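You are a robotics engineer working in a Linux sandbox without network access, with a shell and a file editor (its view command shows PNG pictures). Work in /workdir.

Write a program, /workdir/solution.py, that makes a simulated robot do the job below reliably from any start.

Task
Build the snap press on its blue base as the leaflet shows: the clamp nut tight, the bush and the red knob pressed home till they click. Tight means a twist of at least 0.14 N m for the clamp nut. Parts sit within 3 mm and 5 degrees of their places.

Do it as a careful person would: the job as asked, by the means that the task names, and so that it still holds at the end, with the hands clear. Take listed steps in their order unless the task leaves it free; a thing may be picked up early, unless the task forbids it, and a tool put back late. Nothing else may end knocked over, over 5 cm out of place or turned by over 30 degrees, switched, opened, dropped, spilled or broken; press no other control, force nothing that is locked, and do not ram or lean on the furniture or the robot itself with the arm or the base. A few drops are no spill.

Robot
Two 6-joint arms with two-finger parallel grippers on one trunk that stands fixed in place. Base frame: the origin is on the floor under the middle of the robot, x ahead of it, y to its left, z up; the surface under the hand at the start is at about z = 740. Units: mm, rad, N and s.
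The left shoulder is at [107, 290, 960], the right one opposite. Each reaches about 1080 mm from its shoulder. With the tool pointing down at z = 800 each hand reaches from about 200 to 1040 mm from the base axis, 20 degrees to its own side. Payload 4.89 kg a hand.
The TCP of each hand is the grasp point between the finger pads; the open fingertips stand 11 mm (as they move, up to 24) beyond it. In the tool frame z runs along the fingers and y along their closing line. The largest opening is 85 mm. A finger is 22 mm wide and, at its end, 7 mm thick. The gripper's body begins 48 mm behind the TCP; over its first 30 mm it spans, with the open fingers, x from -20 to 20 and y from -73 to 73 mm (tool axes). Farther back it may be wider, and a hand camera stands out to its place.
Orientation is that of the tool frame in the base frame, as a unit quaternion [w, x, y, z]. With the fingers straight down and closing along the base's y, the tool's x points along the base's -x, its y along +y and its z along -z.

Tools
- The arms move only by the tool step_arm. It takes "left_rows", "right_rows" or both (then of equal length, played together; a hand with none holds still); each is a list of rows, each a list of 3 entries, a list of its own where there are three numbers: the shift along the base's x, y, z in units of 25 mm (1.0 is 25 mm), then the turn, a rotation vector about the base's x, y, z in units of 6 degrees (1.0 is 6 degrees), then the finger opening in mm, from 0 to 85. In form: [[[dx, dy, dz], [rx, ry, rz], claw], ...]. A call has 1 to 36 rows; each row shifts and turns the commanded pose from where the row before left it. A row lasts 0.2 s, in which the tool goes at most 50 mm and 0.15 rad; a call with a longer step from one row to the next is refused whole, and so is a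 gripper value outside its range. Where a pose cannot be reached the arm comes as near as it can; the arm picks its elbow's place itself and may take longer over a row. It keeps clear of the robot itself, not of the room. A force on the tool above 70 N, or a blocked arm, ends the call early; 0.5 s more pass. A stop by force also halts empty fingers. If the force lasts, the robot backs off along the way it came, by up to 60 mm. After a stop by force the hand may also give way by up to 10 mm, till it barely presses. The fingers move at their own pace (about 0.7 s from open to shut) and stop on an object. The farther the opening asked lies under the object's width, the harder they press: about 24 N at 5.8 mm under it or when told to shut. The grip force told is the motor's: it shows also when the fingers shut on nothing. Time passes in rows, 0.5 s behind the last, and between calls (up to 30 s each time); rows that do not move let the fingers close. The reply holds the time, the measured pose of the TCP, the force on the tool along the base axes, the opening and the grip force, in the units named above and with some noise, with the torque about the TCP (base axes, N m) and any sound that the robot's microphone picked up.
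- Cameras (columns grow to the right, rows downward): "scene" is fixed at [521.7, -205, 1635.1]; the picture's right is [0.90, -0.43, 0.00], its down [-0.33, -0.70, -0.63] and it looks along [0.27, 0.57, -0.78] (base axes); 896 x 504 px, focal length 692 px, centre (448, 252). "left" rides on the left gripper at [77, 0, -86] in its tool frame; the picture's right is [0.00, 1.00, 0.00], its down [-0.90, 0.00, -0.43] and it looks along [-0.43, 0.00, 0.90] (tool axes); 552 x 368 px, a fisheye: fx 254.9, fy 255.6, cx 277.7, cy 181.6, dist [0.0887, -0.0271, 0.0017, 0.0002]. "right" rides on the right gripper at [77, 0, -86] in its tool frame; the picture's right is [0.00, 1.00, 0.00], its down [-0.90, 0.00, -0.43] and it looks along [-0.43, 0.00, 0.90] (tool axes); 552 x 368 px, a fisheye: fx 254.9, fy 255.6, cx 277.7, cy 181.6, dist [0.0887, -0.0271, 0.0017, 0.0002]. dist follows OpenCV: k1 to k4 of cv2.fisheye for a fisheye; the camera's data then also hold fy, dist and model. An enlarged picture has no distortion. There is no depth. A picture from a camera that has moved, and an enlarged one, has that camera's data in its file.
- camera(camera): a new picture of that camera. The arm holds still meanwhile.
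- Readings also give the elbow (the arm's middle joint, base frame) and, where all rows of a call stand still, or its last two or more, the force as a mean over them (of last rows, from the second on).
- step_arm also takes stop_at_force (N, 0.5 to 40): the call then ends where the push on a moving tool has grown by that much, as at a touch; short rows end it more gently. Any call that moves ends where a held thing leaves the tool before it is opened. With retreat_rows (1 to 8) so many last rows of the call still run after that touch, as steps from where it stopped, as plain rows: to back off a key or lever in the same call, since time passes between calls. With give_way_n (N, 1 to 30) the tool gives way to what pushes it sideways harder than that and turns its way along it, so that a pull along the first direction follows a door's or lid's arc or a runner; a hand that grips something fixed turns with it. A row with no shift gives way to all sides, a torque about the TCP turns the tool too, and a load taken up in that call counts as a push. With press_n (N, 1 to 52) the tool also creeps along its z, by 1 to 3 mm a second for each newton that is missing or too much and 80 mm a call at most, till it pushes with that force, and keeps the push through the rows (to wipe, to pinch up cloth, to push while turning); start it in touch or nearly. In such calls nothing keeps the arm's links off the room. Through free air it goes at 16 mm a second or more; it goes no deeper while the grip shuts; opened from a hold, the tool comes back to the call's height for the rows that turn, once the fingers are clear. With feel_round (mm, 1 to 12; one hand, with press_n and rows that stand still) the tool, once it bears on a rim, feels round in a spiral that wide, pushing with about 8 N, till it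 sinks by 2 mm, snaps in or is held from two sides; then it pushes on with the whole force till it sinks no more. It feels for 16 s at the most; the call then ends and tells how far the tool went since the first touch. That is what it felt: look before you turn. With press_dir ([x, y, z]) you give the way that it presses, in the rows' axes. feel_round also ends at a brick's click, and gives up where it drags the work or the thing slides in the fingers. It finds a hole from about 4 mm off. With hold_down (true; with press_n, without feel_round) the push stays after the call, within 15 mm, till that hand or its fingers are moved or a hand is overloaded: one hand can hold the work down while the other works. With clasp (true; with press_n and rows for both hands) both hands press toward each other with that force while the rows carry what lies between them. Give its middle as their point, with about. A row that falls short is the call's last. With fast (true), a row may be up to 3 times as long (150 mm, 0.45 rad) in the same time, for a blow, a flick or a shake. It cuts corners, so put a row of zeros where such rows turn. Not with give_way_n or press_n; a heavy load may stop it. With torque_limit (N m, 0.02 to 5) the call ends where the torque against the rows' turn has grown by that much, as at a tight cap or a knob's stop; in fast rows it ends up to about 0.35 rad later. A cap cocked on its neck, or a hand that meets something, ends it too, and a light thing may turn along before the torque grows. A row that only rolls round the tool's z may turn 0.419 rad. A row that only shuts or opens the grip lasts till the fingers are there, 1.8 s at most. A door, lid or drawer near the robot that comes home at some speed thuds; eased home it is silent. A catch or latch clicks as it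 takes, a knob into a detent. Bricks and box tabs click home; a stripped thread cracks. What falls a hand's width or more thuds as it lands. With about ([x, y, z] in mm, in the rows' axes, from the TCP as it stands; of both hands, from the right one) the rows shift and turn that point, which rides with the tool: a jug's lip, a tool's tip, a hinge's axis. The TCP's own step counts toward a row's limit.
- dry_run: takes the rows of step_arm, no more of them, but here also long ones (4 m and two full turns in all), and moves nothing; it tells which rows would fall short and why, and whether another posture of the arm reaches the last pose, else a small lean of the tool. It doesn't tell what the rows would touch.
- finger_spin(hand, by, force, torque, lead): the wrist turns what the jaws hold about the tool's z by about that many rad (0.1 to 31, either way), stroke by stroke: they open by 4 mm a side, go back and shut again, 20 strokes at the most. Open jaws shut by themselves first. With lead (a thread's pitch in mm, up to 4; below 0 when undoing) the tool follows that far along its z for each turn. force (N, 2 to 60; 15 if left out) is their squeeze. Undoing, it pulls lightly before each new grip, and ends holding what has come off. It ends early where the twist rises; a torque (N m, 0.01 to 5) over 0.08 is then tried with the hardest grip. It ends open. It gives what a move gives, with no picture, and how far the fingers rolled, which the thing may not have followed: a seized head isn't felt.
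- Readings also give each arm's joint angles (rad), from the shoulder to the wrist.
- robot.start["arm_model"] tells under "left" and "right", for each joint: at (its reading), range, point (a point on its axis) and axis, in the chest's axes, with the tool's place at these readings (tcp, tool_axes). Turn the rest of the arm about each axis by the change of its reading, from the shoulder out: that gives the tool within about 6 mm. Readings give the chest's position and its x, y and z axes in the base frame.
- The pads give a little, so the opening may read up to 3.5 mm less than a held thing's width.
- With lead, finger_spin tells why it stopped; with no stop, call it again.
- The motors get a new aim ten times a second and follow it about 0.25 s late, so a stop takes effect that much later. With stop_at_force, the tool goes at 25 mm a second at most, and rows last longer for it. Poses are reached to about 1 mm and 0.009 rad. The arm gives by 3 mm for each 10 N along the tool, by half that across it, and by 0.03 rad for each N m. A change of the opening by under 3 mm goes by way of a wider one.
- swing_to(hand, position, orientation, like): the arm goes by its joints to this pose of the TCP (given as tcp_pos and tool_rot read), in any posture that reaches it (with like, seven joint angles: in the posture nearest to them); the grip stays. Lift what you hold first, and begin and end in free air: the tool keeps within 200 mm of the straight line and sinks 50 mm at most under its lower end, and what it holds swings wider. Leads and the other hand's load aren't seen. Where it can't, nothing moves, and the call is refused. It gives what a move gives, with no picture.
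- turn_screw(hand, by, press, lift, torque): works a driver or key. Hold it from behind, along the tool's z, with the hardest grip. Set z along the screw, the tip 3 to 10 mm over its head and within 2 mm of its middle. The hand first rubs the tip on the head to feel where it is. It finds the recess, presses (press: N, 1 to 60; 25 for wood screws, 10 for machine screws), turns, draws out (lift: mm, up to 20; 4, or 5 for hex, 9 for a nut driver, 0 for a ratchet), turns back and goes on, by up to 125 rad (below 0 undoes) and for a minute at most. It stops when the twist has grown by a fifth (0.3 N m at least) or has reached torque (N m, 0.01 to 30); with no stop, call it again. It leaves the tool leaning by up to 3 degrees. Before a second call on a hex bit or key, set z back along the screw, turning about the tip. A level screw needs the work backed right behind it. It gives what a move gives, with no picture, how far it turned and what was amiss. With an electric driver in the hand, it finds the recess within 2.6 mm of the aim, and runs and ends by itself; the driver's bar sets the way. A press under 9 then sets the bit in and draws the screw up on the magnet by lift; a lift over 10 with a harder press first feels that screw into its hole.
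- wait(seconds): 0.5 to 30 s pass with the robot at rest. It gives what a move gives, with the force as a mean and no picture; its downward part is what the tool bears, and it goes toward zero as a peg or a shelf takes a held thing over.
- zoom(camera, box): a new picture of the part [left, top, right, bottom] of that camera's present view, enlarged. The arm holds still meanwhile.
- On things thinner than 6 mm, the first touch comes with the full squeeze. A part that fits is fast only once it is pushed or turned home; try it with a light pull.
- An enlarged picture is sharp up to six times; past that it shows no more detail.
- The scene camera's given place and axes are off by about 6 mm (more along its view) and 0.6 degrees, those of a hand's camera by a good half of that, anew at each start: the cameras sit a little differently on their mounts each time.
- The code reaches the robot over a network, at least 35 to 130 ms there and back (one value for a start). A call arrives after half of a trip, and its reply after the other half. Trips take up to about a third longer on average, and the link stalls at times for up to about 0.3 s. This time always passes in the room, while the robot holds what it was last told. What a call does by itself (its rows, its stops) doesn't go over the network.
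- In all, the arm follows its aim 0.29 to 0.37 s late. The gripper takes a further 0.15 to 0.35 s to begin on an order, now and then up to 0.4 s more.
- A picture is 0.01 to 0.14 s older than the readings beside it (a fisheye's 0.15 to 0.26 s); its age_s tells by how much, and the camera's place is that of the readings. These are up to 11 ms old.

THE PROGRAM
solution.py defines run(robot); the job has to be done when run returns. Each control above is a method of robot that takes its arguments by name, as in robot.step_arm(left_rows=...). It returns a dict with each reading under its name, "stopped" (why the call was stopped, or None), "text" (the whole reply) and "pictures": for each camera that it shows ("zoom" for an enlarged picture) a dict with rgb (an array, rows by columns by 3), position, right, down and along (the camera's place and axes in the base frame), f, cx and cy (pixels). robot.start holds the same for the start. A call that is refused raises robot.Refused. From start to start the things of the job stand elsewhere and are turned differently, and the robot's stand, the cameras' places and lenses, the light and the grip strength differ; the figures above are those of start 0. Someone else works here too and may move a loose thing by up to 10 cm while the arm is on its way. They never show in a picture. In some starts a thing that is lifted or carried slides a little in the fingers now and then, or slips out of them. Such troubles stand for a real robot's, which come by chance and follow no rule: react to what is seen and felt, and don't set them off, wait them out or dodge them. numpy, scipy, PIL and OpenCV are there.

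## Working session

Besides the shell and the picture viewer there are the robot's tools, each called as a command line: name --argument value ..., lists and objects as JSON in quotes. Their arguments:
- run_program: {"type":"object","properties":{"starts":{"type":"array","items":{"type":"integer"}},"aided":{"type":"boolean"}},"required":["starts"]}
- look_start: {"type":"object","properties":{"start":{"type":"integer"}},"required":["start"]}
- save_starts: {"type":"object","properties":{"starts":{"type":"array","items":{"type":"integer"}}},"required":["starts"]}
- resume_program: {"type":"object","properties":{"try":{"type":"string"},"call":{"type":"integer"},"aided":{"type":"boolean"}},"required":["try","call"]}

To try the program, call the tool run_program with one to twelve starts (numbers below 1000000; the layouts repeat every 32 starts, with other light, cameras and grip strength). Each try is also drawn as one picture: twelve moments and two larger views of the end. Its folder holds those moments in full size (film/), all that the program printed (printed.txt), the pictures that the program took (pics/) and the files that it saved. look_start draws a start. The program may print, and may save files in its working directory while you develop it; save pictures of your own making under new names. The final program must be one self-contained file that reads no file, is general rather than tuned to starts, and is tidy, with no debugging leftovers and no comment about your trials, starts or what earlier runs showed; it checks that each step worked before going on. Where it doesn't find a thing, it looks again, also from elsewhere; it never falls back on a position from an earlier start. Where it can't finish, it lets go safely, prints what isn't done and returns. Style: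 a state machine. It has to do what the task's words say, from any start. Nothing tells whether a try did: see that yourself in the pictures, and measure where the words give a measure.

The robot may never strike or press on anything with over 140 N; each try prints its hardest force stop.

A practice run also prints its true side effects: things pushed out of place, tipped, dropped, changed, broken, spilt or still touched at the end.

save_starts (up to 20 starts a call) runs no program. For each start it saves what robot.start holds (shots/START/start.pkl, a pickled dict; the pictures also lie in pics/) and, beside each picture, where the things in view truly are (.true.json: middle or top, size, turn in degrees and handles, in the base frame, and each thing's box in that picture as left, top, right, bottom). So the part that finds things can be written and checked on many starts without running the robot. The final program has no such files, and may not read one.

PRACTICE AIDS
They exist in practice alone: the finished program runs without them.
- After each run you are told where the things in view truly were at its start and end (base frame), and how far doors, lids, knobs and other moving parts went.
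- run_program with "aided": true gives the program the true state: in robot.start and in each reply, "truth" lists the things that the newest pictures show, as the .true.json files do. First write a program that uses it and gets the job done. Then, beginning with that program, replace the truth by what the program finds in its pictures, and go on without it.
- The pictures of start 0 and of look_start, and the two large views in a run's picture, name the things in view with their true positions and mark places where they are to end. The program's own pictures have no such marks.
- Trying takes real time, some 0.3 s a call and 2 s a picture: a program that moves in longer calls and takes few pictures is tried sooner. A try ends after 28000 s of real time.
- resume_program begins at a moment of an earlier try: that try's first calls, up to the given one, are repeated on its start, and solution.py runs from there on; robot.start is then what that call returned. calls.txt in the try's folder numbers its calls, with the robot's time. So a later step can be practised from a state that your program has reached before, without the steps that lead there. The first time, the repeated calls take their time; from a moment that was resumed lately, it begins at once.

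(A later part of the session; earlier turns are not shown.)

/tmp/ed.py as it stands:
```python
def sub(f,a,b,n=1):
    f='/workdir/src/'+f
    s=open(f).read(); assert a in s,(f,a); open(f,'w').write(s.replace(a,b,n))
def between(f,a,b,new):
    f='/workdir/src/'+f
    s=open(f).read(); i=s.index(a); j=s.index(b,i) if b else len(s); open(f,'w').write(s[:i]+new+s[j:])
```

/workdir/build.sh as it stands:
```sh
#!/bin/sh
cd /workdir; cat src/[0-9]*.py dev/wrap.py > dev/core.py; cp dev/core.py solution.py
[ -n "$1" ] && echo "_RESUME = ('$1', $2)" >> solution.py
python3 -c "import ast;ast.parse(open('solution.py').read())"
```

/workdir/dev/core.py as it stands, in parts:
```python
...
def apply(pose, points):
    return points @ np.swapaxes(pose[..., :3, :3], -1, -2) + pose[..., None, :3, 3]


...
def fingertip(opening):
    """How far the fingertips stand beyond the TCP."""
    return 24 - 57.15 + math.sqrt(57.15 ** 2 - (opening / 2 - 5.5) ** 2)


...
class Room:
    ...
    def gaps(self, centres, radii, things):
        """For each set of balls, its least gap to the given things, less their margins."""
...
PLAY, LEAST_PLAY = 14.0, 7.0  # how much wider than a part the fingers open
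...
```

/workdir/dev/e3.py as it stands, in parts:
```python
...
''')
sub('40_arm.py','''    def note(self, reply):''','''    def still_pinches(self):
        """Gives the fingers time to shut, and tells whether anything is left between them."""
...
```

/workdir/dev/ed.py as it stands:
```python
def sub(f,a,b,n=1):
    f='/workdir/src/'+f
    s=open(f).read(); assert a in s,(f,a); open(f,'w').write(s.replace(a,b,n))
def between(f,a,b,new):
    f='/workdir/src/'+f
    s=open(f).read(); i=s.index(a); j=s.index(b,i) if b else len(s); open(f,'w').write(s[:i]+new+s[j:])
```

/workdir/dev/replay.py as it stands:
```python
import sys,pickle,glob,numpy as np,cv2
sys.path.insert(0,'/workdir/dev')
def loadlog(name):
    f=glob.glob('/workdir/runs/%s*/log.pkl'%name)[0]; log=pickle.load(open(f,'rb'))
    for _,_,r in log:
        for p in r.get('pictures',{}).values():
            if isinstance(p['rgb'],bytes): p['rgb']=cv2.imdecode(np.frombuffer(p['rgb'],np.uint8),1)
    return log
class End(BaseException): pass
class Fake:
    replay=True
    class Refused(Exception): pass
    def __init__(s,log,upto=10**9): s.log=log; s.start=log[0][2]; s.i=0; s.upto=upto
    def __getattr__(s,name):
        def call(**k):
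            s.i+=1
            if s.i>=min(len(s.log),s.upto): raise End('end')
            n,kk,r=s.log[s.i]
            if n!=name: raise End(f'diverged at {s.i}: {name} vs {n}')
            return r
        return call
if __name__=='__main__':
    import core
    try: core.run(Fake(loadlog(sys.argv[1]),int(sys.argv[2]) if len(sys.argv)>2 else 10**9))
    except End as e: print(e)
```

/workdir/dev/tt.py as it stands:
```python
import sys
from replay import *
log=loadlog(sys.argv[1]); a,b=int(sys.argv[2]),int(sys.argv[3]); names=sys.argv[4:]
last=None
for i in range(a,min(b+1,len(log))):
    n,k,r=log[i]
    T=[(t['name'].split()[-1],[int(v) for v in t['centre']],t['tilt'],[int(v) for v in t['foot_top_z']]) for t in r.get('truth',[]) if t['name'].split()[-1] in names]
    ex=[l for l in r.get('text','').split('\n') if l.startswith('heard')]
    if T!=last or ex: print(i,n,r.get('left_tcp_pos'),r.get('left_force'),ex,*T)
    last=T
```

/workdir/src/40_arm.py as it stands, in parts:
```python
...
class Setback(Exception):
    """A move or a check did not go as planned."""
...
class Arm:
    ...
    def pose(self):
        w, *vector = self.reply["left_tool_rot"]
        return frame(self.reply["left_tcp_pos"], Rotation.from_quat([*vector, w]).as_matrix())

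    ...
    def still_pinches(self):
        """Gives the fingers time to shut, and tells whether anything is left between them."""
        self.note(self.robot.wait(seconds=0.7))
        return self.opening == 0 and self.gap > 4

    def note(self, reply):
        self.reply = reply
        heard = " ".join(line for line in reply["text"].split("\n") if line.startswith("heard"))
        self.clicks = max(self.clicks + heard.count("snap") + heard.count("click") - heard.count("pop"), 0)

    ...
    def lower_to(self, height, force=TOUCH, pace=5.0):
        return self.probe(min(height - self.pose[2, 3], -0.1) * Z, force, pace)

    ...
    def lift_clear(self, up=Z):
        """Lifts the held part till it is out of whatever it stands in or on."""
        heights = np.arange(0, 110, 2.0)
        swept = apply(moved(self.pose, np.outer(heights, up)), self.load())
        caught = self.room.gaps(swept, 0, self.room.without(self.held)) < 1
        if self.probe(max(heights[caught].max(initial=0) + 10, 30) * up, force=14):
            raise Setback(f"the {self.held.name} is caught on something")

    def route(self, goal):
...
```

```bash
cd /workdir; grep -v '^\[[0-9]* [0-9]*s\]     .*TOUCH' runs/037_start64/trace.txt | cut -c1-220 | head -120
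```

```text
[253 0s] == choose guide bush
[253 0s] == approach guide bush
[253 0s] plan guide bush 14.00 False pick <843.0 156.0 766.5 t180.0 y180> goal <747.1 167.0 769.8 t180.0 y120> False place <747.1 167.0 766.5 t180.0 y120>
[255 640s] confirm guide bush <843.3 156.1 769.8 t180.0 y180> 0.82 [0.32 0.14 0.01]
[256 640s] plan guide bush 14.00 False pick <843.3 156.1 766.5 t180.0 y180> goal <747.1 167.0 769.8 t180.0 y120> False place <747.1 167.0 766.5 t180.0 y120>
[256 640s] == pick guide bush
[268 664s] == set_down guide bush
[269 666s]     step_arm [756.4, 165.6, 792.7] F [-0.1, 0.1, 0.2] gap 0.20 ['stopped in row 11 (left hand): the held thing left the tool']
[269 666s] SETBACK the guide bush left the fingers
[269 666s] == recover guide bush
[272 670s] == review guide bush
[272 670s] == choose guide bush
[272 670s] == search guide bush
[275 675s] identify gold [801.02 159.51 752.76] 619.56 guide bush <803.8 160.0 769.8 t180.0 y-180> 0.81
[275 675s] == choose guide bush
[275 675s] == approach guide bush
[275 675s] plan guide bush 14.00 False pick <803.8 160.0 766.5 t180.0 y-180> goal <707.1 127.0 769.8 t180.0 y-150> False place <707.1 127.0 766.5 t180.0 y-150>
[277 685s] confirm guide bush <803.7 160.0 769.8 t180.0 y-180> 0.81 [-0.08  0.02 -0.  ]
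[278 685s] plan guide bush 14.00 False pick <803.7 160.0 766.5 t180.0 y-180> goal <707.1 127.0 769.8 t180.0 y-150> False place <707.1 127.0 766.5 t180.0 y-150>
[278 685s] == pick guide bush
[288 706s] SETBACK the guide bush left the fingers
[288 706s] == recover guide bush
[291 710s] == review guide bush
[291 710s] == choose guide bush
[291 710s] == search guide bush
[294 713s] identify gold [799.7  163.98 752.76] 589.31 guide bush <802.1 164.5 769.8 t180.0 y-180> 0.81
[294 713s] == choose guide bush
[294 713s] == approach guide bush
[294 713s] plan guide bush 14.00 False pick <802.1 164.5 766.5 t180.0 y-180> goal <707.1 127.0 769.8 t180.0 y-150> False place <707.1 127.0 766.5 t180.0 y-150>
[296 723s] confirm guide bush <802.4 164.2 769.8 t180.0 y-180> 0.81 [ 0.34 -0.29  0.01]
[297 723s] plan guide bush 14.00 False pick <802.4 164.2 766.5 t180.0 y-180> goal <707.1 127.0 769.8 t180.0 y-150> False place <707.1 127.0 766.5 t180.0 y-150>
[297 723s] == pick guide bush
[310 748s] == set_down guide bush
[312 750s] in hand guide bush <709.3 125.6 797.1 t179.8 y-150> 0.77 level/closing/up [-0.    0.03 -0.29] swing 0.00 [0.77 0.77 0.72 0.73 0.73 0.67 0.67 0.68]
[319 759s] identify gold [706.45 125.58 752.76] 593.46 guide bush <707.9 126.9 769.8 t180.0 y-180> 0.81
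[319 759s] == choose guide bush
[319 759s] == approach guide bush
[319 759s] plan guide bush 14.00 False pick <707.9 140.1 762.6 t120.0 y-90> goal <679.9 159.5 753.3 t86.0 y-60> False place <683.0 154.1 767.0 t146.0 y120>
[321 771s] confirm guide bush <707.6 127.2 769.8 t180.0 y-180> 0.84 [-0.26  0.29  0.03]
[322 771s] plan guide bush 14.00 False pick <707.6 140.4 762.6 t120.0 y-90> goal <679.9 159.5 753.3 t86.0 y-60> False place <683.0 154.1 767.0 t146.0 y120>
[322 771s] == pick guide bush
[336 795s] == set_down guide bush
[338 802s] in hand guide bush <683.1 160.8 781.2 t85.8 y-61> 0.73 level/closing/up [ 0.   -0.   -0.33] swing 0.00 [0.73 0.73 0.7  0.7  0.71 0.65 0.64 0.63]
[345 812s] identify gold [689.03 148.08 752.76] 602.50 guide bush <682.1 161.4 748.8 t74.0 y-60> 0.81
[345 812s] == choose guide bush
[345 812s] == approach guide bush
[345 812s] plan guide bush 14.00 False pick <704.0 123.6 767.7 t136.0 y120> goal <827.0 346.9 805.1 t1.1 y15> True place <821.4 346.2 852.4 t150.6 y-164>
[347 818s] confirm guide bush <682.5 161.0 748.8 t74.0 y-61> 0.79 [ 0.44 -0.4  -0.  ]
[348 818s] plan guide bush 14.00 False pick <703.7 122.8 767.7 t136.0 y119> goal <827.0 346.9 805.1 t1.1 y15> True place <821.4 346.2 852.4 t150.6 y-164>
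[348 818s] == pick guide bush
[360 836s] == fit guide bush
[362 842s] in hand guide bush <830.2 347.2 847.9 t2.4 y15> 0.75 level/closing/up [-0.   -0.06  0.02] swing 1.64 [0.73 0.73 0.75 0.74 0.73 0.69 0.67 0.65]
[366 847s] lowered 19.97 [ 0.18  0.2  -0.  ]
[368 848s] in hand guide bush <826.8 346.7 833.3 t0.9 y15> 0.82 level/closing/up [ 0.   -0.01  0.01] swing 0.00 [0.82 0.82 0.77 0.73 0.72 0.7  0.68 0.67]
[371 852s] lowered 19.88 [-1.02  0.29  0.  ]
[373 854s] in hand guide bush <826.0 347.7 832.9 t0.9 y15> 0.82 level/closing/up [-0.    0.02  0.1 ] swing 0.00 [0.82 0.82 0.77 0.77 0.72 0.71 0.69 0.67]
[376 858s] lowered 19.99 [ 0.46  0.79 -0.02]
[377 869s]     step_arm [823.5, 345.3, 867.0] F [-1.7, 0.8, 1.4] gap 26.90 ['the left tool went since the first touch: [2.1, -1.9, -4.4]', 'stopped in row 2 (left hand): it sank and bears again, or is held from two sides
[377 869s] felt 15.27 [ 2.19 -0.15 15.27]
[379 870s] in hand guide bush <829.8 347.9 832.2 t0.3 y15> 0.76 level/closing/up [0.   0.03 4.18] swing 0.00 [0.39 0.76 0.35 0.71 0.74 0.29 0.64 0.64]
[382 874s] lowered 21.35 [-3.94 -0.21  0.02]
[383 890s]     step_arm [817.1, 349.3, 862.6] F [1.3, -0.5, 1.5] gap 27.10 ['the left tool went since the first touch: [0.0, 3.0, -5.9]', 'stopped in row 2 (left hand): it sank and bears again, or is held from two sides'
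[383 890s] felt 15.09 [-3.78  3.23 15.09]
[385 892s] in hand guide bush <817.7 349.6 832.6 t14.1 y14> 0.57 level/closing/up [ 0.   -0.    5.87] swing 14.03 [0.4  0.37 0.35 0.56 0.57 0.3  0.5  0.47]
[387 893s] in hand guide bush <816.5 349.1 835.6 t14.1 y14> 0.65 level/closing/up [ 0.   -0.   -0.07] swing 0.00 [0.65 0.65 0.6  0.6  0.56 0.59 0.58 0.56]
[390 898s] lowered 21.31 [-0.59  0.42 -0.  ]
[391 915s]     step_arm [818.9, 346.3, 855.1] F [-0.5, -0.4, 5.7] gap 27.00 ['the left tool went since the first touch: [0.2, -0.6, -6.0]']
[391 915s] felt 15.19 [ 0.48  0.84 15.19]
[393 916s] in hand guide bush <827.7 348.8 827.7 t1.3 y13> 0.78 level/closing/up [-0.    0.04  3.63] swing 0.00 [0.37 0.78 0.25 0.74 0.64 0.29 0.68 0.65]
[396 920s] lowered 19.18 [-0.4   0.62 -0.01]
[397 930s]     step_arm [817.5, 345.9, 850.9] F [1.8, -0.8, 2.6] gap 27.00 ['the left tool went since the first touch: [0.1, -0.3, -4.5]', 'stopped in row 2 (left hand): it sank and bears again, or is held from two sides
[397 930s] felt 14.64 [-0.86  0.52 14.64]
[398 932s] SETBACK the guide bush does not go in
[398 932s] == recover guide bush
[400 933s] in hand guide bush <826.0 348.8 856.6 t1.5 y15> 0.80 level/closing/up [-0.    0.02 -0.02] swing 0.00 [0.8  0.8  0.74 0.74 0.73 0.7  0.7  0.68]
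[400 933s] == set_down guide bush
[402 937s] in hand guide bush <706.8 348.4 763.9 t0.3 y0> 0.78 level/closing/up [-0.    0.02  0.01] swing 0.00 [0.78 0.78 0.73 0.73 0.73 0.68 0.66 0.67]
[409 947s] identify gold [712.45 346.89 752.76] 692.65 guide bush <708.3 347.1 740.8 t0.0 y-0> 0.82
[409 947s] == choose guide bush
[409 947s] == approach guide bush
[409 947s] plan guide bush 14.00 False pick <708.3 347.1 785.6 t180.0 y180> goal <827.0 346.9 805.1 t1.1 y0> True place <827.2 347.8 850.0 t178.9 y-180>
[411 955s] confirm guide bush <708.1 347.3 740.8 t0.0 y0> 0.82 [-0.12  0.18  0.02]
[412 955s] plan guide bush 14.00 False pick <708.1 347.3 785.6 t180.0 y-180> goal <827.0 346.9 805.1 t1.1 y0> True place <827.2 347.8 850.0 t178.9 y-180>
[412 955s] == pick guide bush
[426 978s] == fit guide bush
[428 981s] in hand guide bush <828.5 348.4 847.6 t1.0 y0> 0.79 level/closing/up [-0.    0.   -0.14] swing 0.00 [0.79 0.79 0.75 0.75 0.75 0.71 0.68 0.45]
[432 986s] lowered 20.12 [ 0.16 -0.43  0.01]
[434 987s] in hand guide bush <827.1 346.1 834.2 t1.0 y0> 0.79 level/closing/up [0.   0.01 0.04] swing 0.00 [0.79 0.79 0.75 0.75 0.75 0.68 0.52 0.68]
[437 991s] lowered 20.16 [-0.04 -0.83  0.02]
[439 992s] in hand guide bush <827.5 347.5 833.0 t1.0 y0> 0.79 level/closing/up [-0.   -0.01 -0.04] swing 0.00 [0.79 0.79 0.74 0.74 0.74 0.69 0.44 0.68]
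[442 996s] lowered 19.92 [-0.14  0.57 -0.01]
[443 1012s]     step_arm [825.7, 347.1, 858.3] F [1.1, 0.9, 1.3] gap 26.50 ['the left tool went since the first touch: [-2.0, -1.3, -11.4]', 'stopped in row 2 (left hand): it sank and bears again, or is held from two sid
[443 1012s] felt 8.03 [-2.81 -0.37  8.03]
[445 1015s] == check guide bush
[449 1022s] measure guide bush <827.2 346.9 808.8 t1.3 y90> 0.77 off [ 0.19 -0.04  3.67]
[449 1022s] == press_home guide bush
[457 1036s] == check guide bush
[461 1044s] measure guide bush <826.8 346.9 807.3 t1.6 y90> 0.81 off [-0.17 -0.01  2.17]
[461 1044s] == accept guide bush
[461 1044s] == choose guide bush
[461 1044s] == approach return spring
[461 1044s] plan return spring 14.00 False pick <809.8 90.6 774.5 t180.0 y90> goal <827.0 347.7 836.3 t1.1 y0> True place <827.2 348.3 870.0 t178.9 y-180>
[463 1055s] confirm return spring <810.1 91.2 740.8 t0.0 y0> 0.83 [ 0.3   0.58 -0.  ]
[464 1055s] plan return spring 14.00 False pick <810.1 91.2 774.5 t180.0 y90> goal <827.0 347.7 836.3 t1.1 y0> True place <827.2 348.3 870.0 t178.9 y-180>
[464 1055s] == pick return spring
[478 1078s] == fit return spring
[480 1083s] in hand return spring <826.4 349.8 856.9 t0.9 y-0> 0.78 level/closing/up [ 0.    0.01 -0.07] swing 0.00 [0.78 0.78 0.73 0.69 0.72 0.69 0.55 0.7 ]
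[484 1088s] lowered 0.10 [ 0.36  0.15 -0.  ]
[486 1091s] == check return spring
[490 1098s] measure return spring <828.5 347.8 835.1 t1.3 y90> 0.85 off [ 1.43  0.08 -1.16]
[490 1098s] == accept return spring
[490 1098s] == choose return spring
[490 1098s] == approach press ram
[490 1098s] plan press ram 14.00 False pick <804.3 513.1 842.5 t149.8 y-105> goal <826.7 346.4 788.8 t1.1 y30> True place <819.6 343.8 886.7 t150.8 y-150>
[492 1104s] confirm press ram <806.3 521.9 744.7 t0.5 y-0> 0.45 [-0.42 -0.19 -0.03]
[493 1104s] plan press ram 14.00 False pick <804.0 512.6 842.4 t149.5 y-105> goal <826.7 346.4 788.8 t1.1 y30> True place <819.6 343.8 886.7 t150.8 y-150>
[493 1104s] == pick press ram
[506 1122s] == fit press ram
[508 1126s] in hand press ram <831.3 348.6 886.8 t2.1 y30> 0.54 level/closing/up [ 5.05 -0.01 -1.9 ] swing 0.98 [0.5  0.5  0.48 0.46 0.48 0.49 0.54 0.54 0.45 0.45 0.45]
[512 1132s] lowered 75.59 [-1.65  0.79 -0.01]
```

```bash
cd /workdir; ./build.sh; cat dev/sum.sh
```

```text
#!/bin/sh
# compact view of a trace
for d in "$@"; do echo "#### $d"; grep -E "SETBACK|heard|gone|lowered|felt|TRUTH|== (recover|search|set_down|press_home|review|give_up)" /workdir/runs/$d/trace.txt | sed -E 's/step_arm \[[^]]*\] F \[[^]]*\]//; s/stopped in row [0-9]+ \(left hand\)://; s/ +/ /g' | cut -c1-330; done
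```

run_program --starts '[64,70,71,72,73,74,75,76,77,78,79,80]' --aided true

```text
start 64: the program ran to its end; ended at 207 s after 132 calls; force stops 0; side effects: none; picture: runs/038_start64/film.png
truly, at the start (base frame, mm): lower die middle [730.0, 384.0, 748.0], turned -28.0 degrees; column spacer middle [912.0, 224.0, 763.0], turned -171.0 degrees; press head middle [957.0, 95.0, 753.0], turned -86.0 degrees; return spring middle [810.0, 91.0, 755.0], turned -15.0 degrees; press ram middle [807.0, 522.0, 795.0], turned -119.0 degrees; clamp nut middle [680.0, 203.0, 748.0], turned -131.0 degrees; guide bush middle [851.0, 209.0, 754.0], turned -54.0 degrees; palm knob middle [612.0, 199.0, 755.0], turned 105.0 degrees; ram block middle [828.0, 510.0, 757.0], turned -29.0 degrees
truly, at the end (base frame, mm): lower die middle [827.0, 347.0, 764.0], turned -28.0 degrees; column spacer middle [827.0, 262.0, 779.0], turned 170.0 degrees; press head middle [957.0, 95.0, 753.0], turned -86.0 degrees; return spring middle [810.0, 91.0, 755.0], turned -15.0 degrees; press ram middle [807.0, 522.0, 795.0], turned -119.0 degrees; clamp nut middle [680.0, 203.0, 748.0], turned -131.0 degrees; guide bush middle [851.0, 209.0, 754.0], turned -54.0 degrees; palm knob middle [612.0, 199.0, 755.0], turned 105.0 degrees; form neck middle [772.0, 32.0, 759.0], turned -90.0 degrees; ram block middle [828.0, 510.0, 757.0], turned -29.0 degrees
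setback: the column spacer left the fingers
setback: there is no clear way for the arm
setback: the column spacer is caught on something
setback: the column spacer is caught on something
setback: the column spacer is caught on something
setback: the column spacer is caught on something
setback: the column spacer is caught on something
setback: the column spacer is caught on something
setback: the column spacer is caught on something
setback: the column spacer is caught on something
setback: the column spacer is caught on something
setback: the column spacer is caught on something
setback: the column spacer is caught on something
setback: the column spacer is caught on something
setback: the column spacer is caught on something
setback: the column spacer is caught on something
setback: the column spacer is caught on something
setback: the column spacer is caught on something
not done: the column spacer
not done: the press head
not done: the clamp nut
not done: the guide bush
not done: the return spring
not done: the press ram
not done: the palm knob
real 380 cpu 43

start 70: the program ran to its end; ended at 763 s after 321 calls; force stops 0; side effects: none; picture: runs/038_start70/film.png
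truly, at the start (base frame, mm): lower die middle [648.0, 237.0, 748.0], turned 148.0 degrees; column spacer middle [708.0, 158.0, 763.0], turned 112.0 degrees; press head middle [756.0, 255.0, 753.0], turned 31.0 degrees; return spring middle [456.0, 300.0, 755.0], turned -143.0 degrees; press ram middle [604.0, 529.0, 795.0], turned -55.0 degrees; clamp nut middle [565.0, 332.0, 748.0], turned -41.0 degrees; guide bush middle [581.0, 220.0, 754.0], turned -8.0 degrees; palm knob middle [745.0, 497.0, 755.0], turned 142.0 degrees; form slice middle [568.0, -3.0, 750.0], turned -97.0 degrees; form slice middle [567.0, -123.0, 750.0], turned -91.0 degrees; form neck middle [622.0, 82.0, 759.0], turned -90.0 degrees; form slice middle [672.0, -3.0, 750.0], turned -90.0 degrees; form slice middle [678.0, -123.0, 750.0], turned -84.0 degrees; ram block middle [624.0, 544.0, 757.0], turned 35.0 degrees; column collar middle [557.0, -218.0, 745.0], turned -90.0 degrees; neck disc middle [732.0, 82.0, 744.0], turned -90.0 degrees
truly, at the end (base frame, mm): lower die middle [677.0, 397.0, 764.0], turned 144.0 degrees; column spacer middle [678.0, 312.0, 779.0], turned -174.0 degrees; press head middle [677.0, 355.0, 814.0], turned -90.0 degrees; return spring middle [677.0, 397.0, 851.0], turned -83.0 degrees; press ram middle [677.0, 397.0, 839.0], turned -69.0 degrees; clamp nut middle [677.0, 312.0, 836.0], turned -38.0 degrees; guide bush middle [677.0, 397.0, 821.0], turned 23.0 degrees; palm knob middle [677.0, 398.0, 891.0], turned -158.0 degrees; form neck middle [622.0, 82.0, 759.0], turned -90.0 degrees; column collar middle [557.0, -218.0, 745.0], turned -90.0 degrees; ram block middle [624.0, 544.0, 757.0], turned 35.0 degrees; form slice middle [568.0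, -3.0, 750.0], turned -97.0 degrees; neck disc middle [732.0, 82.0, 744.0], turned -90.0 degrees; form slice middle [567.0, -123.0, 750.0], turned -91.0 degrees
the press is built
real 998 cpu 120

start 71: the program ran to its end; ended at 741 s after 326 calls; force stops 0; side effects: none; picture: runs/038_start71/film.png
truly, at the start (base frame, mm): lower die middle [624.0, 288.0, 748.0], turned -52.0 degrees; column spacer middle [643.0, 351.0, 763.0], turned 104.0 degrees; press head middle [742.0, 235.0, 753.0], turned 152.0 degrees; return spring middle [696.0, 393.0, 755.0], turned -49.0 degrees; press ram middle [838.0, 531.0, 795.0], turned -76.0 degrees; clamp nut middle [671.0, 462.0, 748.0], turned 157.0 degrees; guide bush middle [720.0, 570.0, 754.0], turned 170.0 degrees; palm knob middle [859.0, 161.0, 755.0], turned -87.0 degrees; form slice middle [668.0, -3.0, 750.0], turned -97.0 degrees; form slice middle [667.0, -123.0, 750.0], turned -91.0 degrees
truly, at the end (base frame, mm): lower die middle [777.0, 397.0, 764.0], turned -66.0 degrees; column spacer middle [777.0, 312.0, 779.0], turned 119.0 degrees; press head middle [777.0, 355.0, 814.0], turned -90.0 degrees; return spring middle [778.0, 397.0, 851.0], turned -18.0 degrees; press ram middle [777.0, 397.0, 839.0], turned 15.0 degrees; clamp nut middle [777.0, 312.0, 836.0], turned 157.0 degrees; guide bush middle [777.0, 397.0, 821.0], turned 137.0 degrees; palm knob middle [777.0, 398.0, 891.0], turned -12.0 degrees; form neck middle [722.0, 82.0, 759.0], turned -90.0 degrees; form slice middle [668.0, -3.0, 750.0], turned -97.0 degrees; neck disc middle [832.0, 82.0, 744.0], turned -90.0 degrees
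the press is built
real 933 cpu 99

start 72: the program ran to its end; ended at 737 s after 301 calls; force stops 0; side effects: none; picture: runs/038_start72/film.png
truly, at the start (base frame, mm): lower die middle [417.0, 505.0, 748.0], turned 112.0 degrees; column spacer middle [557.0, 450.0, 763.0], turned -69.0 degrees; press head middle [729.0, 382.0, 753.0], turned -72.0 degrees; return spring middle [524.0, 382.0, 755.0], turned -75.0 degrees; press ram middle [567.0, 590.0, 795.0], turned -79.0 degrees; clamp nut middle [687.0, 552.0, 748.0], turned 61.0 degrees; guide bush middle [719.0, 614.0, 754.0], turned -43.0 degrees; palm knob middle [625.0, 243.0, 755.0], turned -32.0 degrees; form slice middle [518.0, 47.0, 750.0], turned -97.0 degrees; ram block middle [592.0, 595.0, 757.0], turned 11.0 degrees; form neck middle [572.0, 132.0, 759.0], turned -90.0 degrees; form slice middle [622.0, 47.0, 750.0], turned -90.0 degrees; form slice middle [517.0, -73.0, 750.0], turned -91.0 degrees; neck disc middle [682.0, 132.0, 744.0], turned -90.0 degrees; form slice middle [628.0, -73.0, 750.0], turned -84.0 degrees; column collar middle [507.0, -168.0, 745.0], turned -90.0 degrees
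truly, at the end (base frame, mm): lower die middle [627.0, 447.0, 764.0], turned 127.0 degrees; column spacer middle [627.0, 362.0, 779.0], turned -70.0 degrees; press head middle [627.0, 405.0, 814.0], turned -90.0 degrees; return spring middle [627.0, 447.0, 851.0], turned 0.0 degrees; press ram middle [627.0, 448.0, 839.0], turned -108.0 degrees; clamp nut middle [627.0, 362.0, 836.0], turned 121.0 degrees; guide bush middle [627.0, 447.0, 821.0], turned -104.0 degrees; palm knob middle [627.0, 449.0, 891.0], turned 43.0 degrees; form neck middle [572.0, 132.0, 759.0], turned -90.0 degrees; form slice middle [518.0, 47.0, 750.0], turned -97.0 degrees; column collar middle [507.0, -168.0, 745.0], turned -90.0 degrees; neck disc middle [682.0, 132.0, 744.0], turned -90.0 degrees; form slice middle [622.0, 47.0, 750.0], turned -90.0 degrees; form slice middle [627.0, -353.0, 750.0], turned -93.0 degrees; form foot middle [627.0, -213.0, 762.0], turned -90.0 degrees
the press is built
real 925 cpu 108

start 73: the program ran to its end; ended at 826 s after 362 calls; force stops 0; side effects: none; picture: runs/038_start73/film.png
truly, at the start (base frame, mm): lower die middle [521.0, 191.0, 748.0], turned 2.0 degrees; column spacer middle [618.0, 162.0, 763.0], turned 111.0 degrees; press head middle [804.0, 207.0, 753.0], turned 46.0 degrees; return spring middle [692.0, 427.0, 755.0], turned 133.0 degrees; press ram middle [772.0, 466.0, 795.0], turned -81.0 degrees; clamp nut middle [626.0, 322.0, 748.0], turned -10.0 degrees; guide bush middle [730.0, 327.0, 770.0], turned 8.0 degrees; palm knob middle [734.0, 99.0, 755.0], turned 49.0 degrees; form neck middle [672.0, 32.0, 759.0], turned -90.0 degrees; form slice middle [619.0, -53.0, 750.0], turned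 -97.0 degrees; form slice middle [722.0, -53.0, 750.0], turned -90.0 degrees; form slice middle [618.0, -173.0, 750.0], turned -91.0 degrees; neck disc middle [782.0, 32.0, 744.0], turned -90.0 degrees; form slice middle [729.0, -173.0, 750.0], turned -84.0 degrees; form slice middle [836.0, -53.0, 750.0], turned -83.0 degrees; column collar middle [607.0, -268.0, 745.0], turned -90.0 degrees
truly, at the end (base frame, mm): lower die middle [727.0, 347.0, 764.0], turned 3.0 degrees; column spacer middle [727.0, 263.0, 779.0], turned 166.0 degrees; press head middle [727.0, 305.0, 814.0], turned -90.0 degrees; return spring middle [726.0, 347.0, 851.0], turned -121.0 degrees; press ram middle [726.0, 348.0, 839.0], turned -114.0 degrees; clamp nut middle [727.0, 262.0, 836.0], turned -11.0 degrees; guide bush middle [727.0, 347.0, 821.0], turned 75.0 degrees; palm knob middle [726.0, 349.0, 891.0], turned 125.0 degrees; form neck middle [672.0, 32.0, 759.0], turned -90.0 degrees; column collar middle [607.0, -268.0, 745.0], turned -90.0 degrees; ram block middle [797.0, 470.0, 757.0], turned 9.0 degrees
the press is built
real 1045 cpu 113

start 74: the program ran to its end; ended at 693 s after 302 calls; force stops 0; side effects: none; picture: runs/038_start74/film.png
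truly, at the start (base frame, mm): lower die middle [680.0, 527.0, 748.0], turned 164.0 degrees; column spacer middle [612.0, 533.0, 763.0], turned -177.0 degrees; press head middle [538.0, 250.0, 753.0], turned -1.0 degrees; return spring middle [604.0, 195.0, 755.0], turned 179.0 degrees; press ram middle [747.0, 532.0, 795.0], turned -100.0 degrees; clamp nut middle [816.0, 300.0, 748.0], turned 136.0 degrees; guide bush middle [638.0, 416.0, 754.0], turned 152.0 degrees; palm knob middle [538.0, 352.0, 755.0], turned -119.0 degrees; form slice middle [618.0, -3.0, 750.0], turned -97.0 degrees; form neck middle [672.0, 82.0, 759.0], turned -90.0 degrees; form slice middle [618.0, -123.0, 750.0], turned -91.0 degrees; form slice middle [722.0, -3.0, 750.0], turned -90.0 degrees; form slice middle [729.0, -123.0, 750.0], turned -84.0 degrees; column collar middle [607.0, -218.0, 745.0], turned -90.0 degrees; neck disc middle [782.0, 82.0, 744.0], turned -90.0 degrees; form slice middle [836.0, -3.0, 750.0], turned -83.0 degrees
truly, at the end (base frame, mm): lower die middle [727.0, 397.0, 764.0], turned 135.0 degrees; column spacer middle [727.0, 313.0, 779.0], turned -116.0 degrees; press head middle [727.0, 355.0, 814.0], turned -90.0 degrees; return spring middle [726.0, 398.0, 851.0], turned -91.0 degrees; press ram middle [727.0, 398.0, 839.0], turned -110.0 degrees; clamp nut middle [727.0, 312.0, 836.0], turned 122.0 degrees; guide bush middle [727.0, 397.0, 821.0], turned -179.0 degrees; palm knob middle [726.0, 399.0, 891.0], turned -59.0 degrees; form neck middle [672.0, 82.0, 759.0], turned -90.0 degrees; form slice middle [618.0, -3.0, 750.0], turned -97.0 degrees; column collar middle [607.0, -218.0, 745.0], turned -90.0 degrees; neck disc middle [782.0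, 82.0, 744.0], turned -90.0 degrees
the press is built
real 895 cpu 104

start 75: the program ran to its end; ended at 717 s after 296 calls; force stops 0; side effects: none; picture: runs/038_start75/film.png
truly, at the start (base frame, mm): lower die middle [546.0, 502.0, 748.0], turned -133.0 degrees; column spacer middle [630.0, 263.0, 763.0], turned -163.0 degrees; press head middle [818.0, 236.0, 753.0], turned 23.0 degrees; return spring middle [602.0, 188.0, 755.0], turned -6.0 degrees; press ram middle [679.0, 554.0, 795.0], turned -115.0 degrees; clamp nut middle [750.0, 141.0, 748.0], turned 37.0 degrees; guide bush middle [843.0, 484.0, 754.0], turned -12.0 degrees; palm knob middle [601.0, 442.0, 755.0], turned -12.0 degrees; form slice middle [618.0, -3.0, 750.0], turned -97.0 degrees; form neck middle [672.0, 82.0, 759.0], turned -90.0 degrees; form slice middle [618.0, -123.0, 750.0], turned -91.0 degrees; form slice middle [722.0, -3.0, 750.0], turned -90.0 degrees; form slice middle [729.0, -123.0, 750.0], turned -84.0 degrees; column collar middle [607.0, -218.0, 745.0], turned -90.0 degrees; neck disc middle [782.0, 82.0, 744.0], turned -90.0 degrees; form slice middle [836.0, -3.0, 750.0], turned -83.0 degrees
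truly, at the end (base frame, mm): lower die middle [727.0, 397.0, 764.0], turned -147.0 degrees; column spacer middle [726.0, 312.0, 779.0], turned -87.0 degrees; press head middle [727.0, 355.0, 814.0], turned -90.0 degrees; return spring middle [727.0, 398.0, 851.0], turned 85.0 degrees; press ram middle [727.0, 398.0, 839.0], turned -175.0 degrees; clamp nut middle [727.0, 312.0, 836.0], turned 68.0 degrees; guide bush middle [727.0, 397.0, 821.0], turned -42.0 degrees; palm knob middle [727.0, 399.0, 891.0], turned 18.0 degrees; form neck middle [672.0, 82.0, 759.0], turned -90.0 degrees; form slice middle [618.0, -3.0, 750.0], turned -97.0 degrees; ram block middle [701.0, 543.0, 757.0], turned -25.0 degrees; column collar middle [607.0, -218.0, 745.0], turned -90.0 degrees; neck disc middle [782.0, 82.0, 744.0], turned -90.0 degrees
the press is built
real 919 cpu 97

start 76: the program ran to its end; ended at 843 s after 362 calls; force stops 0; side effects: none; picture: runs/038_start76/film.png
truly, at the start (base frame, mm): lower die middle [766.0, 515.0, 748.0], turned -1.0 degrees; column spacer middle [756.0, 112.0, 763.0], turned -113.0 degrees; press head middle [737.0, 289.0, 753.0], turned -75.0 degrees; return spring middle [466.0, 150.0, 755.0], turned 99.0 degrees; press ram middle [633.0, 485.0, 795.0], turned -119.0 degrees; clamp nut middle [445.0, 341.0, 748.0], turned -103.0 degrees; guide bush middle [628.0, 287.0, 770.0], turned -24.0 degrees; palm knob middle [637.0, 157.0, 755.0], turned -12.0 degrees; form neck middle [572.0, 32.0, 759.0], turned -90.0 degrees; form slice middle [518.0, -53.0, 750.0], turned -97.0 degrees; form slice middle [622.0, -53.0, 750.0], turned -90.0 degrees; neck disc middle [682.0, 32.0, 744.0], turned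 -90.0 degrees; form slice middle [517.0, -173.0, 750.0], turned -91.0 degrees; form slice middle [736.0, -53.0, 750.0], turned -83.0 degrees; form slice middle [628.0, -173.0, 750.0], turned -84.0 degrees; form slice middle [735.0, -173.0, 750.0], turned -92.0 degrees
truly, at the end (base frame, mm): lower die middle [627.0, 347.0, 764.0], turned -77.0 degrees; column spacer middle [627.0, 262.0, 779.0], turned -128.0 degrees; press head middle [627.0, 305.0, 814.0], turned -90.0 degrees; return spring middle [627.0, 348.0, 851.0], turned 84.0 degrees; press ram middle [627.0, 348.0, 839.0], turned -149.0 degrees; clamp nut middle [627.0, 262.0, 836.0], turned -100.0 degrees; guide bush middle [627.0, 347.0, 821.0], turned -105.0 degrees; palm knob middle [627.0, 349.0, 891.0], turned 33.0 degrees; column collar middle [507.0, -268.0, 745.0], turned -90.0 degrees; form slice middle [517.0, -173.0, 750.0], turned -91.0 degrees; ram block middle [655.0, 473.0, 757.0], turned -29.0 degrees; form neck middle [572.0, 32.0, 759.0], turned -90.0 degrees; form foot middle [627.0, -313.0, 762.0], turned -90.0 degrees
setback: the fingers missed the guide bush
the press is built
real 1064 cpu 142

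start 77: the program ran to its end; ended at 853 s after 349 calls; force stops 0; side effects: none; picture: runs/038_start77/film.png
truly, at the start (base frame, mm): lower die middle [687.0, 263.0, 748.0], turned -118.0 degrees; column spacer middle [694.0, 406.0, 763.0], turned -71.0 degrees; press head middle [872.0, 360.0, 753.0], turned -90.0 degrees; return spring middle [570.0, 375.0, 755.0], turned 141.0 degrees; press ram middle [758.0, 501.0, 795.0], turned -88.0 degrees; clamp nut middle [885.0, 248.0, 748.0], turned 18.0 degrees; guide bush middle [811.0, 322.0, 770.0], turned 27.0 degrees; palm knob middle [798.0, 169.0, 755.0], turned -108.0 degrees; form slice middle [668.0, -3.0, 750.0], turned -97.0 degrees; form neck middle [722.0, 82.0, 759.0], turned -90.0 degrees; form slice middle [667.0, -123.0, 750.0], turned -91.0 degrees; form slice middle [772.0, -3.0, 750.0], turned -90.0 degrees; column collar middle [657.0, -218.0, 745.0], turned -90.0 degrees; form slice middle [778.0, -123.0, 750.0], turned -84.0 degrees; neck disc middle [832.0, 82.0, 744.0], turned -90.0 degrees; ram block middle [783.0, 502.0, 757.0], turned 2.0 degrees
truly, at the end (base frame, mm): lower die middle [777.0, 397.0, 764.0], turned -118.0 degrees; column spacer middle [777.0, 311.0, 779.0], turned -56.0 degrees; press head middle [777.0, 355.0, 814.0], turned -90.0 degrees; return spring middle [777.0, 398.0, 851.0], turned -144.0 degrees; press ram middle [777.0, 397.0, 839.0], turned 33.0 degrees; clamp nut middle [777.0, 312.0, 836.0], turned 17.0 degrees; guide bush middle [777.0, 397.0, 821.0], turned 112.0 degrees; palm knob middle [776.0, 398.0, 891.0], turned -48.0 degrees; form neck middle [722.0, 82.0, 759.0], turned -90.0 degrees; ram block middle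 [783.0, 502.0, 757.0], turned 2.0 degrees; form slice middle [668.0, -3.0, 750.0], turned -97.0 degrees; neck disc middle [832.0, 82.0, 744.0], turned -90.0 degrees
setback: the guide bush left the fingers
setback: the guide bush left the fingers
the press is built
real 1070 cpu 132

start 78: the program ran to its end; ended at 762 s after 327 calls; force stops 0; side effects: none; picture: runs/038_start78/film.png
truly, at the start (base frame, mm): lower die middle [594.0, 319.0, 748.0], turned 118.0 degrees; column spacer middle [549.0, 231.0, 763.0], turned 56.0 degrees; press head middle [769.0, 239.0, 753.0], turned -86.0 degrees; return spring middle [731.0, 85.0, 755.0], turned -75.0 degrees; press ram middle [672.0, 520.0, 795.0], turned -122.0 degrees; clamp nut middle [651.0, 135.0, 748.0], turned 100.0 degrees; guide bush middle [668.0, 211.0, 752.0], turned -34.0 degrees; palm knob middle [454.0, 236.0, 755.0], turned 129.0 degrees; form neck middle [622.0, 32.0, 759.0], turned -90.0 degrees; form slice middle [568.0, -53.0, 750.0], turned -97.0 degrees; form slice middle [672.0, -53.0, 750.0], turned -90.0 degrees; form slice middle [567.0, -173.0, 750.0], turned -91.0 degrees; ram block middle [693.0, 507.0, 757.0], turned -32.0 degrees; neck disc middle [732.0, 32.0, 744.0], turned -90.0 degrees
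truly, at the end (base frame, mm): lower die middle [677.0, 347.0, 764.0], turned 118.0 degrees; column spacer middle [678.0, 262.0, 779.0], turned 108.0 degrees; press head middle [677.0, 305.0, 814.0], turned -90.0 degrees; return spring middle [677.0, 346.0, 851.0], turned 14.0 degrees; press ram middle [677.0, 348.0, 839.0], turned -137.0 degrees; clamp nut middle [677.0, 262.0, 836.0], turned 102.0 degrees; guide bush middle [677.0, 347.0, 821.0], turned 48.0 degrees; palm knob middle [677.0, 349.0, 891.0], turned 159.0 degrees; column collar middle [557.0, -268.0, 745.0], turned -90.0 degrees; form neck middle [622.0, 32.0, 759.0], turned -90.0 degrees; ram block middle [693.0, 507.0, 757.0], turned -32.0 degrees; form slice middle [567.0, -173.0, 750.0], turned -91.0 degrees
the press is built
real 1038 cpu 119

start 79: the program ran to its end; ended at 778 s after 319 calls; force stops 0; side effects: none; picture: runs/038_start79/film.png
truly, at the start (base frame, mm): lower die middle [629.0, 520.0, 748.0], turned 118.0 degrees; column spacer middle [644.0, 218.0, 763.0], turned -11.0 degrees; press head middle [811.0, 347.0, 753.0], turned -87.0 degrees; return spring middle [482.0, 228.0, 755.0], turned 111.0 degrees; press ram middle [717.0, 492.0, 795.0], turned -81.0 degrees; clamp nut middle [527.0, 153.0, 748.0], turned -5.0 degrees; guide bush middle [743.0, 315.0, 754.0], turned -45.0 degrees; palm knob middle [743.0, 214.0, 755.0], turned 113.0 degrees; form slice middle [568.0, -3.0, 750.0], turned -97.0 degrees; form neck middle [622.0, 82.0, 759.0], turned -90.0 degrees; form slice middle [672.0, -3.0, 750.0], turned -90.0 degrees; form slice middle [567.0, -123.0, 750.0], turned -91.0 degrees; form slice middle [678.0, -123.0, 750.0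], turned -84.0 degrees; neck disc middle [732.0, 82.0, 744.0], turned -90.0 degrees; form slice middle [786.0, -3.0, 750.0], turned -83.0 degrees; column collar middle [557.0, -218.0, 745.0], turned -90.0 degrees
truly, at the end (base frame, mm): lower die middle [677.0, 397.0, 764.0], turned 59.0 degrees; column spacer middle [677.0, 311.0, 779.0], turned 65.0 degrees; press head middle [677.0, 355.0, 814.0], turned -90.0 degrees; return spring middle [677.0, 398.0, 851.0], turned 171.0 degrees; press ram middle [677.0, 398.0, 839.0], turned -52.0 degrees; clamp nut middle [677.0, 312.0, 836.0], turned -5.0 degrees; guide bush middle [677.0, 397.0, 821.0], turned -30.0 degrees; palm knob middle [677.0, 399.0, 891.0], turned 83.0 degrees; form neck middle [622.0, 82.0, 759.0], turned -90.0 degrees; column collar middle [557.0, -218.0, 745.0], turned -90.0 degrees; form slice middle [568.0, -3.0, 750.0], turned -97.0 degrees; neck disc middle [732.0, 82.0, 744.0], turned -90.0 degrees; form slice middle [567.0, -123.0, 750.0], turned -91.0 degrees; ram block middle [742.0, 495.0, 757.0], turned 9.0 degrees
the press is built
real 990 cpu 113

start 80: the program ran to its end; ended at 969 s after 443 calls; force stops 0; side effects: none; picture: runs/038_start80/film.png
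truly, at the start (base frame, mm): lower die middle [761.0, 201.0, 748.0], turned -126.0 degrees; column spacer middle [796.0, 285.0, 763.0], turned 50.0 degrees; press head middle [646.0, 423.0, 753.0], turned -142.0 degrees; return spring middle [811.0, 538.0, 755.0], turned 165.0 degrees; press ram middle [885.0, 578.0, 795.0], turned -76.0 degrees; clamp nut middle [938.0, 247.0, 748.0], turned 14.0 degrees; guide bush middle [827.0, 464.0, 770.0], turned 134.0 degrees; palm knob middle [621.0, 270.0, 755.0], turned -135.0 degrees; form slice middle [718.0, 47.0, 750.0], turned -97.0 degrees; form neck middle [772.0, 132.0, 759.0], turned -90.0 degrees; form slice middle [717.0, -73.0, 750.0], turned -91.0 degrees; form slice middle [822.0, 47.0, 750.0], turned -90.0 degrees; column collar middle [707.0, -168.0, 745.0], turned -90.0 degrees; form slice middle [828.0, -73.0, 750.0], turned -84.0 degrees; neck disc middle [882.0, 132.0, 744.0], turned -90.0 degrees
truly, at the end (base frame, mm): lower die middle [827.0, 447.0, 764.0], turned -103.0 degrees; column spacer middle [828.0, 362.0, 779.0], turned 125.0 degrees; press head middle [827.0, 405.0, 814.0], turned -90.0 degrees; return spring middle [828.0, 448.0, 851.0], turned 120.0 degrees; press ram middle [827.0, 447.0, 839.0], turned -76.0 degrees; clamp nut middle [827.0, 362.0, 836.0], turned 14.0 degrees; guide bush middle [827.0, 447.0, 821.0], turned 139.0 degrees; palm knob middle [828.0, 448.0, 891.0], turned -75.0 degrees; form neck middle [772.0, 132.0, 759.0], turned -90.0 degrees; form slice middle [718.0, 47.0, 750.0], turned -97.0 degrees; neck disc middle [882.0, 132.0, 744.0], turned -90.0 degrees; form slice middle [822.0, 47.0, 750.0], turned -90.0 degrees
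setback: the lower die left the fingers
setback: the guide bush left the fingers
the press is built
real 1245 cpu 177
```

```bash
cd /workdir; awk -F'[][ ]' '$2>=76 && $2<=120' runs/038_start64/trace.txt | cut -c1-240 | head -60; cd dev; python3 tt.py 038_start64 78 132 spacer | cut -c1-200; ls ../runs/038_start64/state*
```

```text
[77 114s] == check lower die
[81 121s] measure lower die <827.1 347.2 757.2 t0.6 y90> 0.95 off [0.13 0.25 0.39]
[81 121s] == accept lower die
[81 121s] == choose lower die
[81 121s] == approach column spacer
[81 121s] plan column spacer 14.00 False pick <912.7 224.8 786.0 t180.0 y-165> goal <827.2 262.0 756.8 t0.0 y0> True place <827.2 262.0 802.0 t180.0 y-180>
[83 132s] confirm column spacer <911.7 223.6 740.7 t0.0 y-0> 0.88 [-0.95 -1.25 -0.06]
[84 132s] plan column spacer 14.00 False pick <911.7 223.6 785.9 t180.0 y-165> goal <827.2 262.0 756.8 t0.0 y0> True place <827.2 262.0 802.0 t180.0 y-180>
[84 132s] == pick column spacer
[98 157s] == fit column spacer
[100 160s] in hand column spacer <826.0 265.2 865.0 t0.3 y0> 0.84 level/closing/up [ 0.    0.06 -0.1 ] swing 0.00 [0.84 0.84 0.79 0.79 0.47 0.74 0.67 0.51]
[104 169s]     step_arm [828.0, 261.7, 843.6] F [-2.5, 1.7, -1.5] gap 34.70 ['stopped in row 26 (left hand): TOUCH']
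[104 169s] lowered 42.20 [ 0.63 -0.31  0.  ]
[106 170s] in hand column spacer <826.4 261.7 807.7 t2.2 y0> 0.76 level/closing/up [-0.   -0.    0.28] swing 2.18 [0.68 0.68 0.76 0.76 0.76 0.71 0.68 0.71]
[109 176s]     step_arm [827.6, 262.2, 833.7] F [-0.6, -0.5, -0.6] gap 18.10 ['stopped in row 10 (left hand): TOUCH']
[109 176s] SETBACK the column spacer left the fingers
[109 176s] == recover column spacer
[110 177s] == follow_slip column spacer
[111 177s] in hand column spacer <827.8 262.1 789.4 t0.1 y0> 0.30 level/closing/up [-0.    0.01 -0.01] swing 0.00 [0.3  0.29 0.24 0.24 0.23 0.19 0.19 0.17]
[112 177s] in hand column spacer <827.8 262.1 789.7 t0.1 y0> 0.26 level/closing/up [ 0.  -0.   0.3] swing 0.00 [0.26 0.25 0.21 0.21 0.21 0.16 0.06 0.13]
[112 177s] == fit column spacer
[112 177s] SETBACK there is no clear way for the arm
[112 177s] == recover column spacer
[113 179s]     step_arm [827.6, 262.1, 833.8] F [-0.4, 0.5, 0.3] gap 18.10 ['stopped in row 4 (left hand): TOUCH']
[113 179s] SETBACK the column spacer is caught on something
[113 179s] == recover column spacer
[114 180s]     step_arm [827.6, 262.1, 833.8] F [-3.3, 1.2, 0.3] gap 18.10 ['stopped in row 4 (left hand): TOUCH']
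[114 180s] SETBACK the column spacer is caught on something
[114 180s] == recover column spacer
[115 182s]     step_arm [827.6, 262.1, 833.8] F [-5.9, 3.9, 0.6] gap 18.10 ['stopped in row 4 (left hand): TOUCH']
[115 182s] SETBACK the column spacer is caught on something
[115 182s] == recover column spacer
[116 183s]     step_arm [827.6, 262.1, 833.8] F [-4.3, 1.4, -0.3] gap 18.10 ['stopped in row 3 (left hand): TOUCH']
[116 183s] SETBACK the column spacer is caught on something
[116 183s] == recover column spacer
[117 184s]     step_arm [827.7, 262.1, 833.9] F [-4.2, 0.9, -0.7] gap 18.10 ['stopped in row 4 (left hand): TOUCH']
[117 184s] SETBACK the column spacer is caught on something
[117 184s] == recover column spacer
[118 186s]     step_arm [827.6, 262.1, 833.9] F [-4.6, 0.9, -2.3] gap 18.10 ['stopped in row 3 (left hand): TOUCH']
[118 186s] SETBACK the column spacer is caught on something
[118 186s] == recover column spacer
[119 187s]     step_arm [827.6, 262.1, 833.9] F [-5.8, 0.8, -4.6] gap 18.10 ['stopped in row 4 (left hand): TOUCH']
[119 187s] SETBACK the column spacer is caught on something
[119 187s] == recover column spacer
[120 188s]     step_arm [827.6, 262.1, 834.0] F [-5.9, -0.2, -4.9] gap 18.10 ['stopped in row 4 (left hand): TOUCH']
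[120 188s] SETBACK the column spacer is caught on something
[120 188s] == recover column spacer
78 step_arm [846.7, 349.0, 860.5] [0.3, -0.7, 0.3] [] ('spacer', [912, 224, 763], 0, [740, 786])
98 step_arm [911.1, 222.6, 814.6] [0.4, 0.1, -1.6] [] ('spacer', [911, 223, 793], 0, [770, 816])
99 step_arm [826.4, 265.0, 909.6] [-0.3, -0.5, -1.3] [] ('spacer', [826, 265, 887], 0, [864, 910])
101 step_arm [827.4, 264.3, 894.7] [0.2, -0.6, -1.8] [] ('spacer', [828, 264, 872], 0, [849, 896])
102 step_arm [827.3, 263.3, 892.0] [0.5, 0.3, -1.0] [] ('spacer', [827, 263, 870], 0, [846, 893])
103 step_arm [827.6, 261.9, 890.5] [0.0, -1.5, -1.7] [] ('spacer', [827, 262, 868], 0, [845, 891])
104 step_arm [828.0, 261.7, 843.6] [-2.5, 1.7, -1.5] [] ('spacer', [827, 262, 821], 2, [798, 845])
105 step_arm [827.9, 261.7, 852.0] [-3.1, 1.1, -1.8] [] ('spacer', [828, 262, 830], 2, [806, 853])
107 step_arm [826.7, 261.5, 850.8] [-1.3, 2.0, -0.7] [] ('spacer', [827, 261, 829], 0, [805, 852])
108 step_arm [827.1, 261.6, 849.9] [-2.8, 2.4, -0.6] [] ('spacer', [827, 262, 828], 0, [804, 851])
109 step_arm [827.6, 262.2, 833.7] [-0.6, -0.5, -0.6] [] ('spacer', [827, 262, 779], 0, [756, 802])
../runs/038_start64/state50.pkl
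../runs/038_start64/state81.pkl
```

```bash
cd /workdir/dev; python3 - <<'EOF'
from ed import *
sub('40_arm.py','''        """Gives the fingers time to shut, and tells whether anything is left between them."""
        self.note(self.robot.wait(seconds=0.7))
        return self.opening == 0 and self.gap > 4
''','''        """Gives the fingers time to shut, and tells whether they hold something that is not part of the room."""
        self.note(self.robot.wait(seconds=0.7))
        between = apply(self.pose, np.outer(fingertip(self.gap) - np.arange(0, 36, 3), Z))
        return self.opening == 0 and self.gap > 4 and self.room.gaps(between, 0, self.room.things) > 0
''')
sub('40_arm.py','''        """Lifts the held part till it is out of whatever it stands in or on."""
        heights = np.arange(0, 110, 2.0)
''','''        """Lifts the held part till it is out of whatever it stands in or on; if it is caught, leaves it there."""
        heights, start = np.arange(0, 110, 2.0), self.pose[2, 3]
''')
sub('40_arm.py','''            raise Setback(f"the {self.held.name} is caught on something")
''','''            self.lower_to(start, force=20)
            self.opening = self.width + PLAY
            raise Setback(f"the {self.held.name} is caught on something")
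''')
EOF
grep -n "lift_clear\|PLAY" ../src/*.py | cut -c1-150
```

```text
../src/40_arm.py:133:    def lift_clear(self, up=Z):
../src/40_arm.py:140:            self.opening = self.width + PLAY
../src/60_plan.py:3:PLAY, LEAST_PLAY = 14.0, 7.0  # how much wider than a part the fingers open
../src/60_plan.py:80:    def __init__(self, room, shape, arm, play=PLAY, endwise=False):
../src/60_plan.py:106:                               self.width, PLAY, headroom, most_lean)
../src/60_plan.py:121:        costs = stance_costs(self.room, self.shape, poses[:, None] @ tools[steep], self.shape.width, PLAY, 45)
../src/90_job.py:163:        ways = [(PLAY, False), (LEAST_PLAY, False)] + [(PLAY, True), (LEAST_PLAY, True)] * (shape is not RAM)
../src/90_job.py:230:        arm.lift_clear()
../src/90_job.py:247:        arm.let_go(arm.width + PLAY)
../src/90_job.py:369:        tool = self.stand_over(foot + (NUT.height + 14) * Z, NUT.width + PLAY)
../src/90_job.py:400:        arm.let_go(min(max(arm.gap, arm.opening) + PLAY / 2, WIDE))
../src/90_job.py:407:        arm.lift_clear()
```

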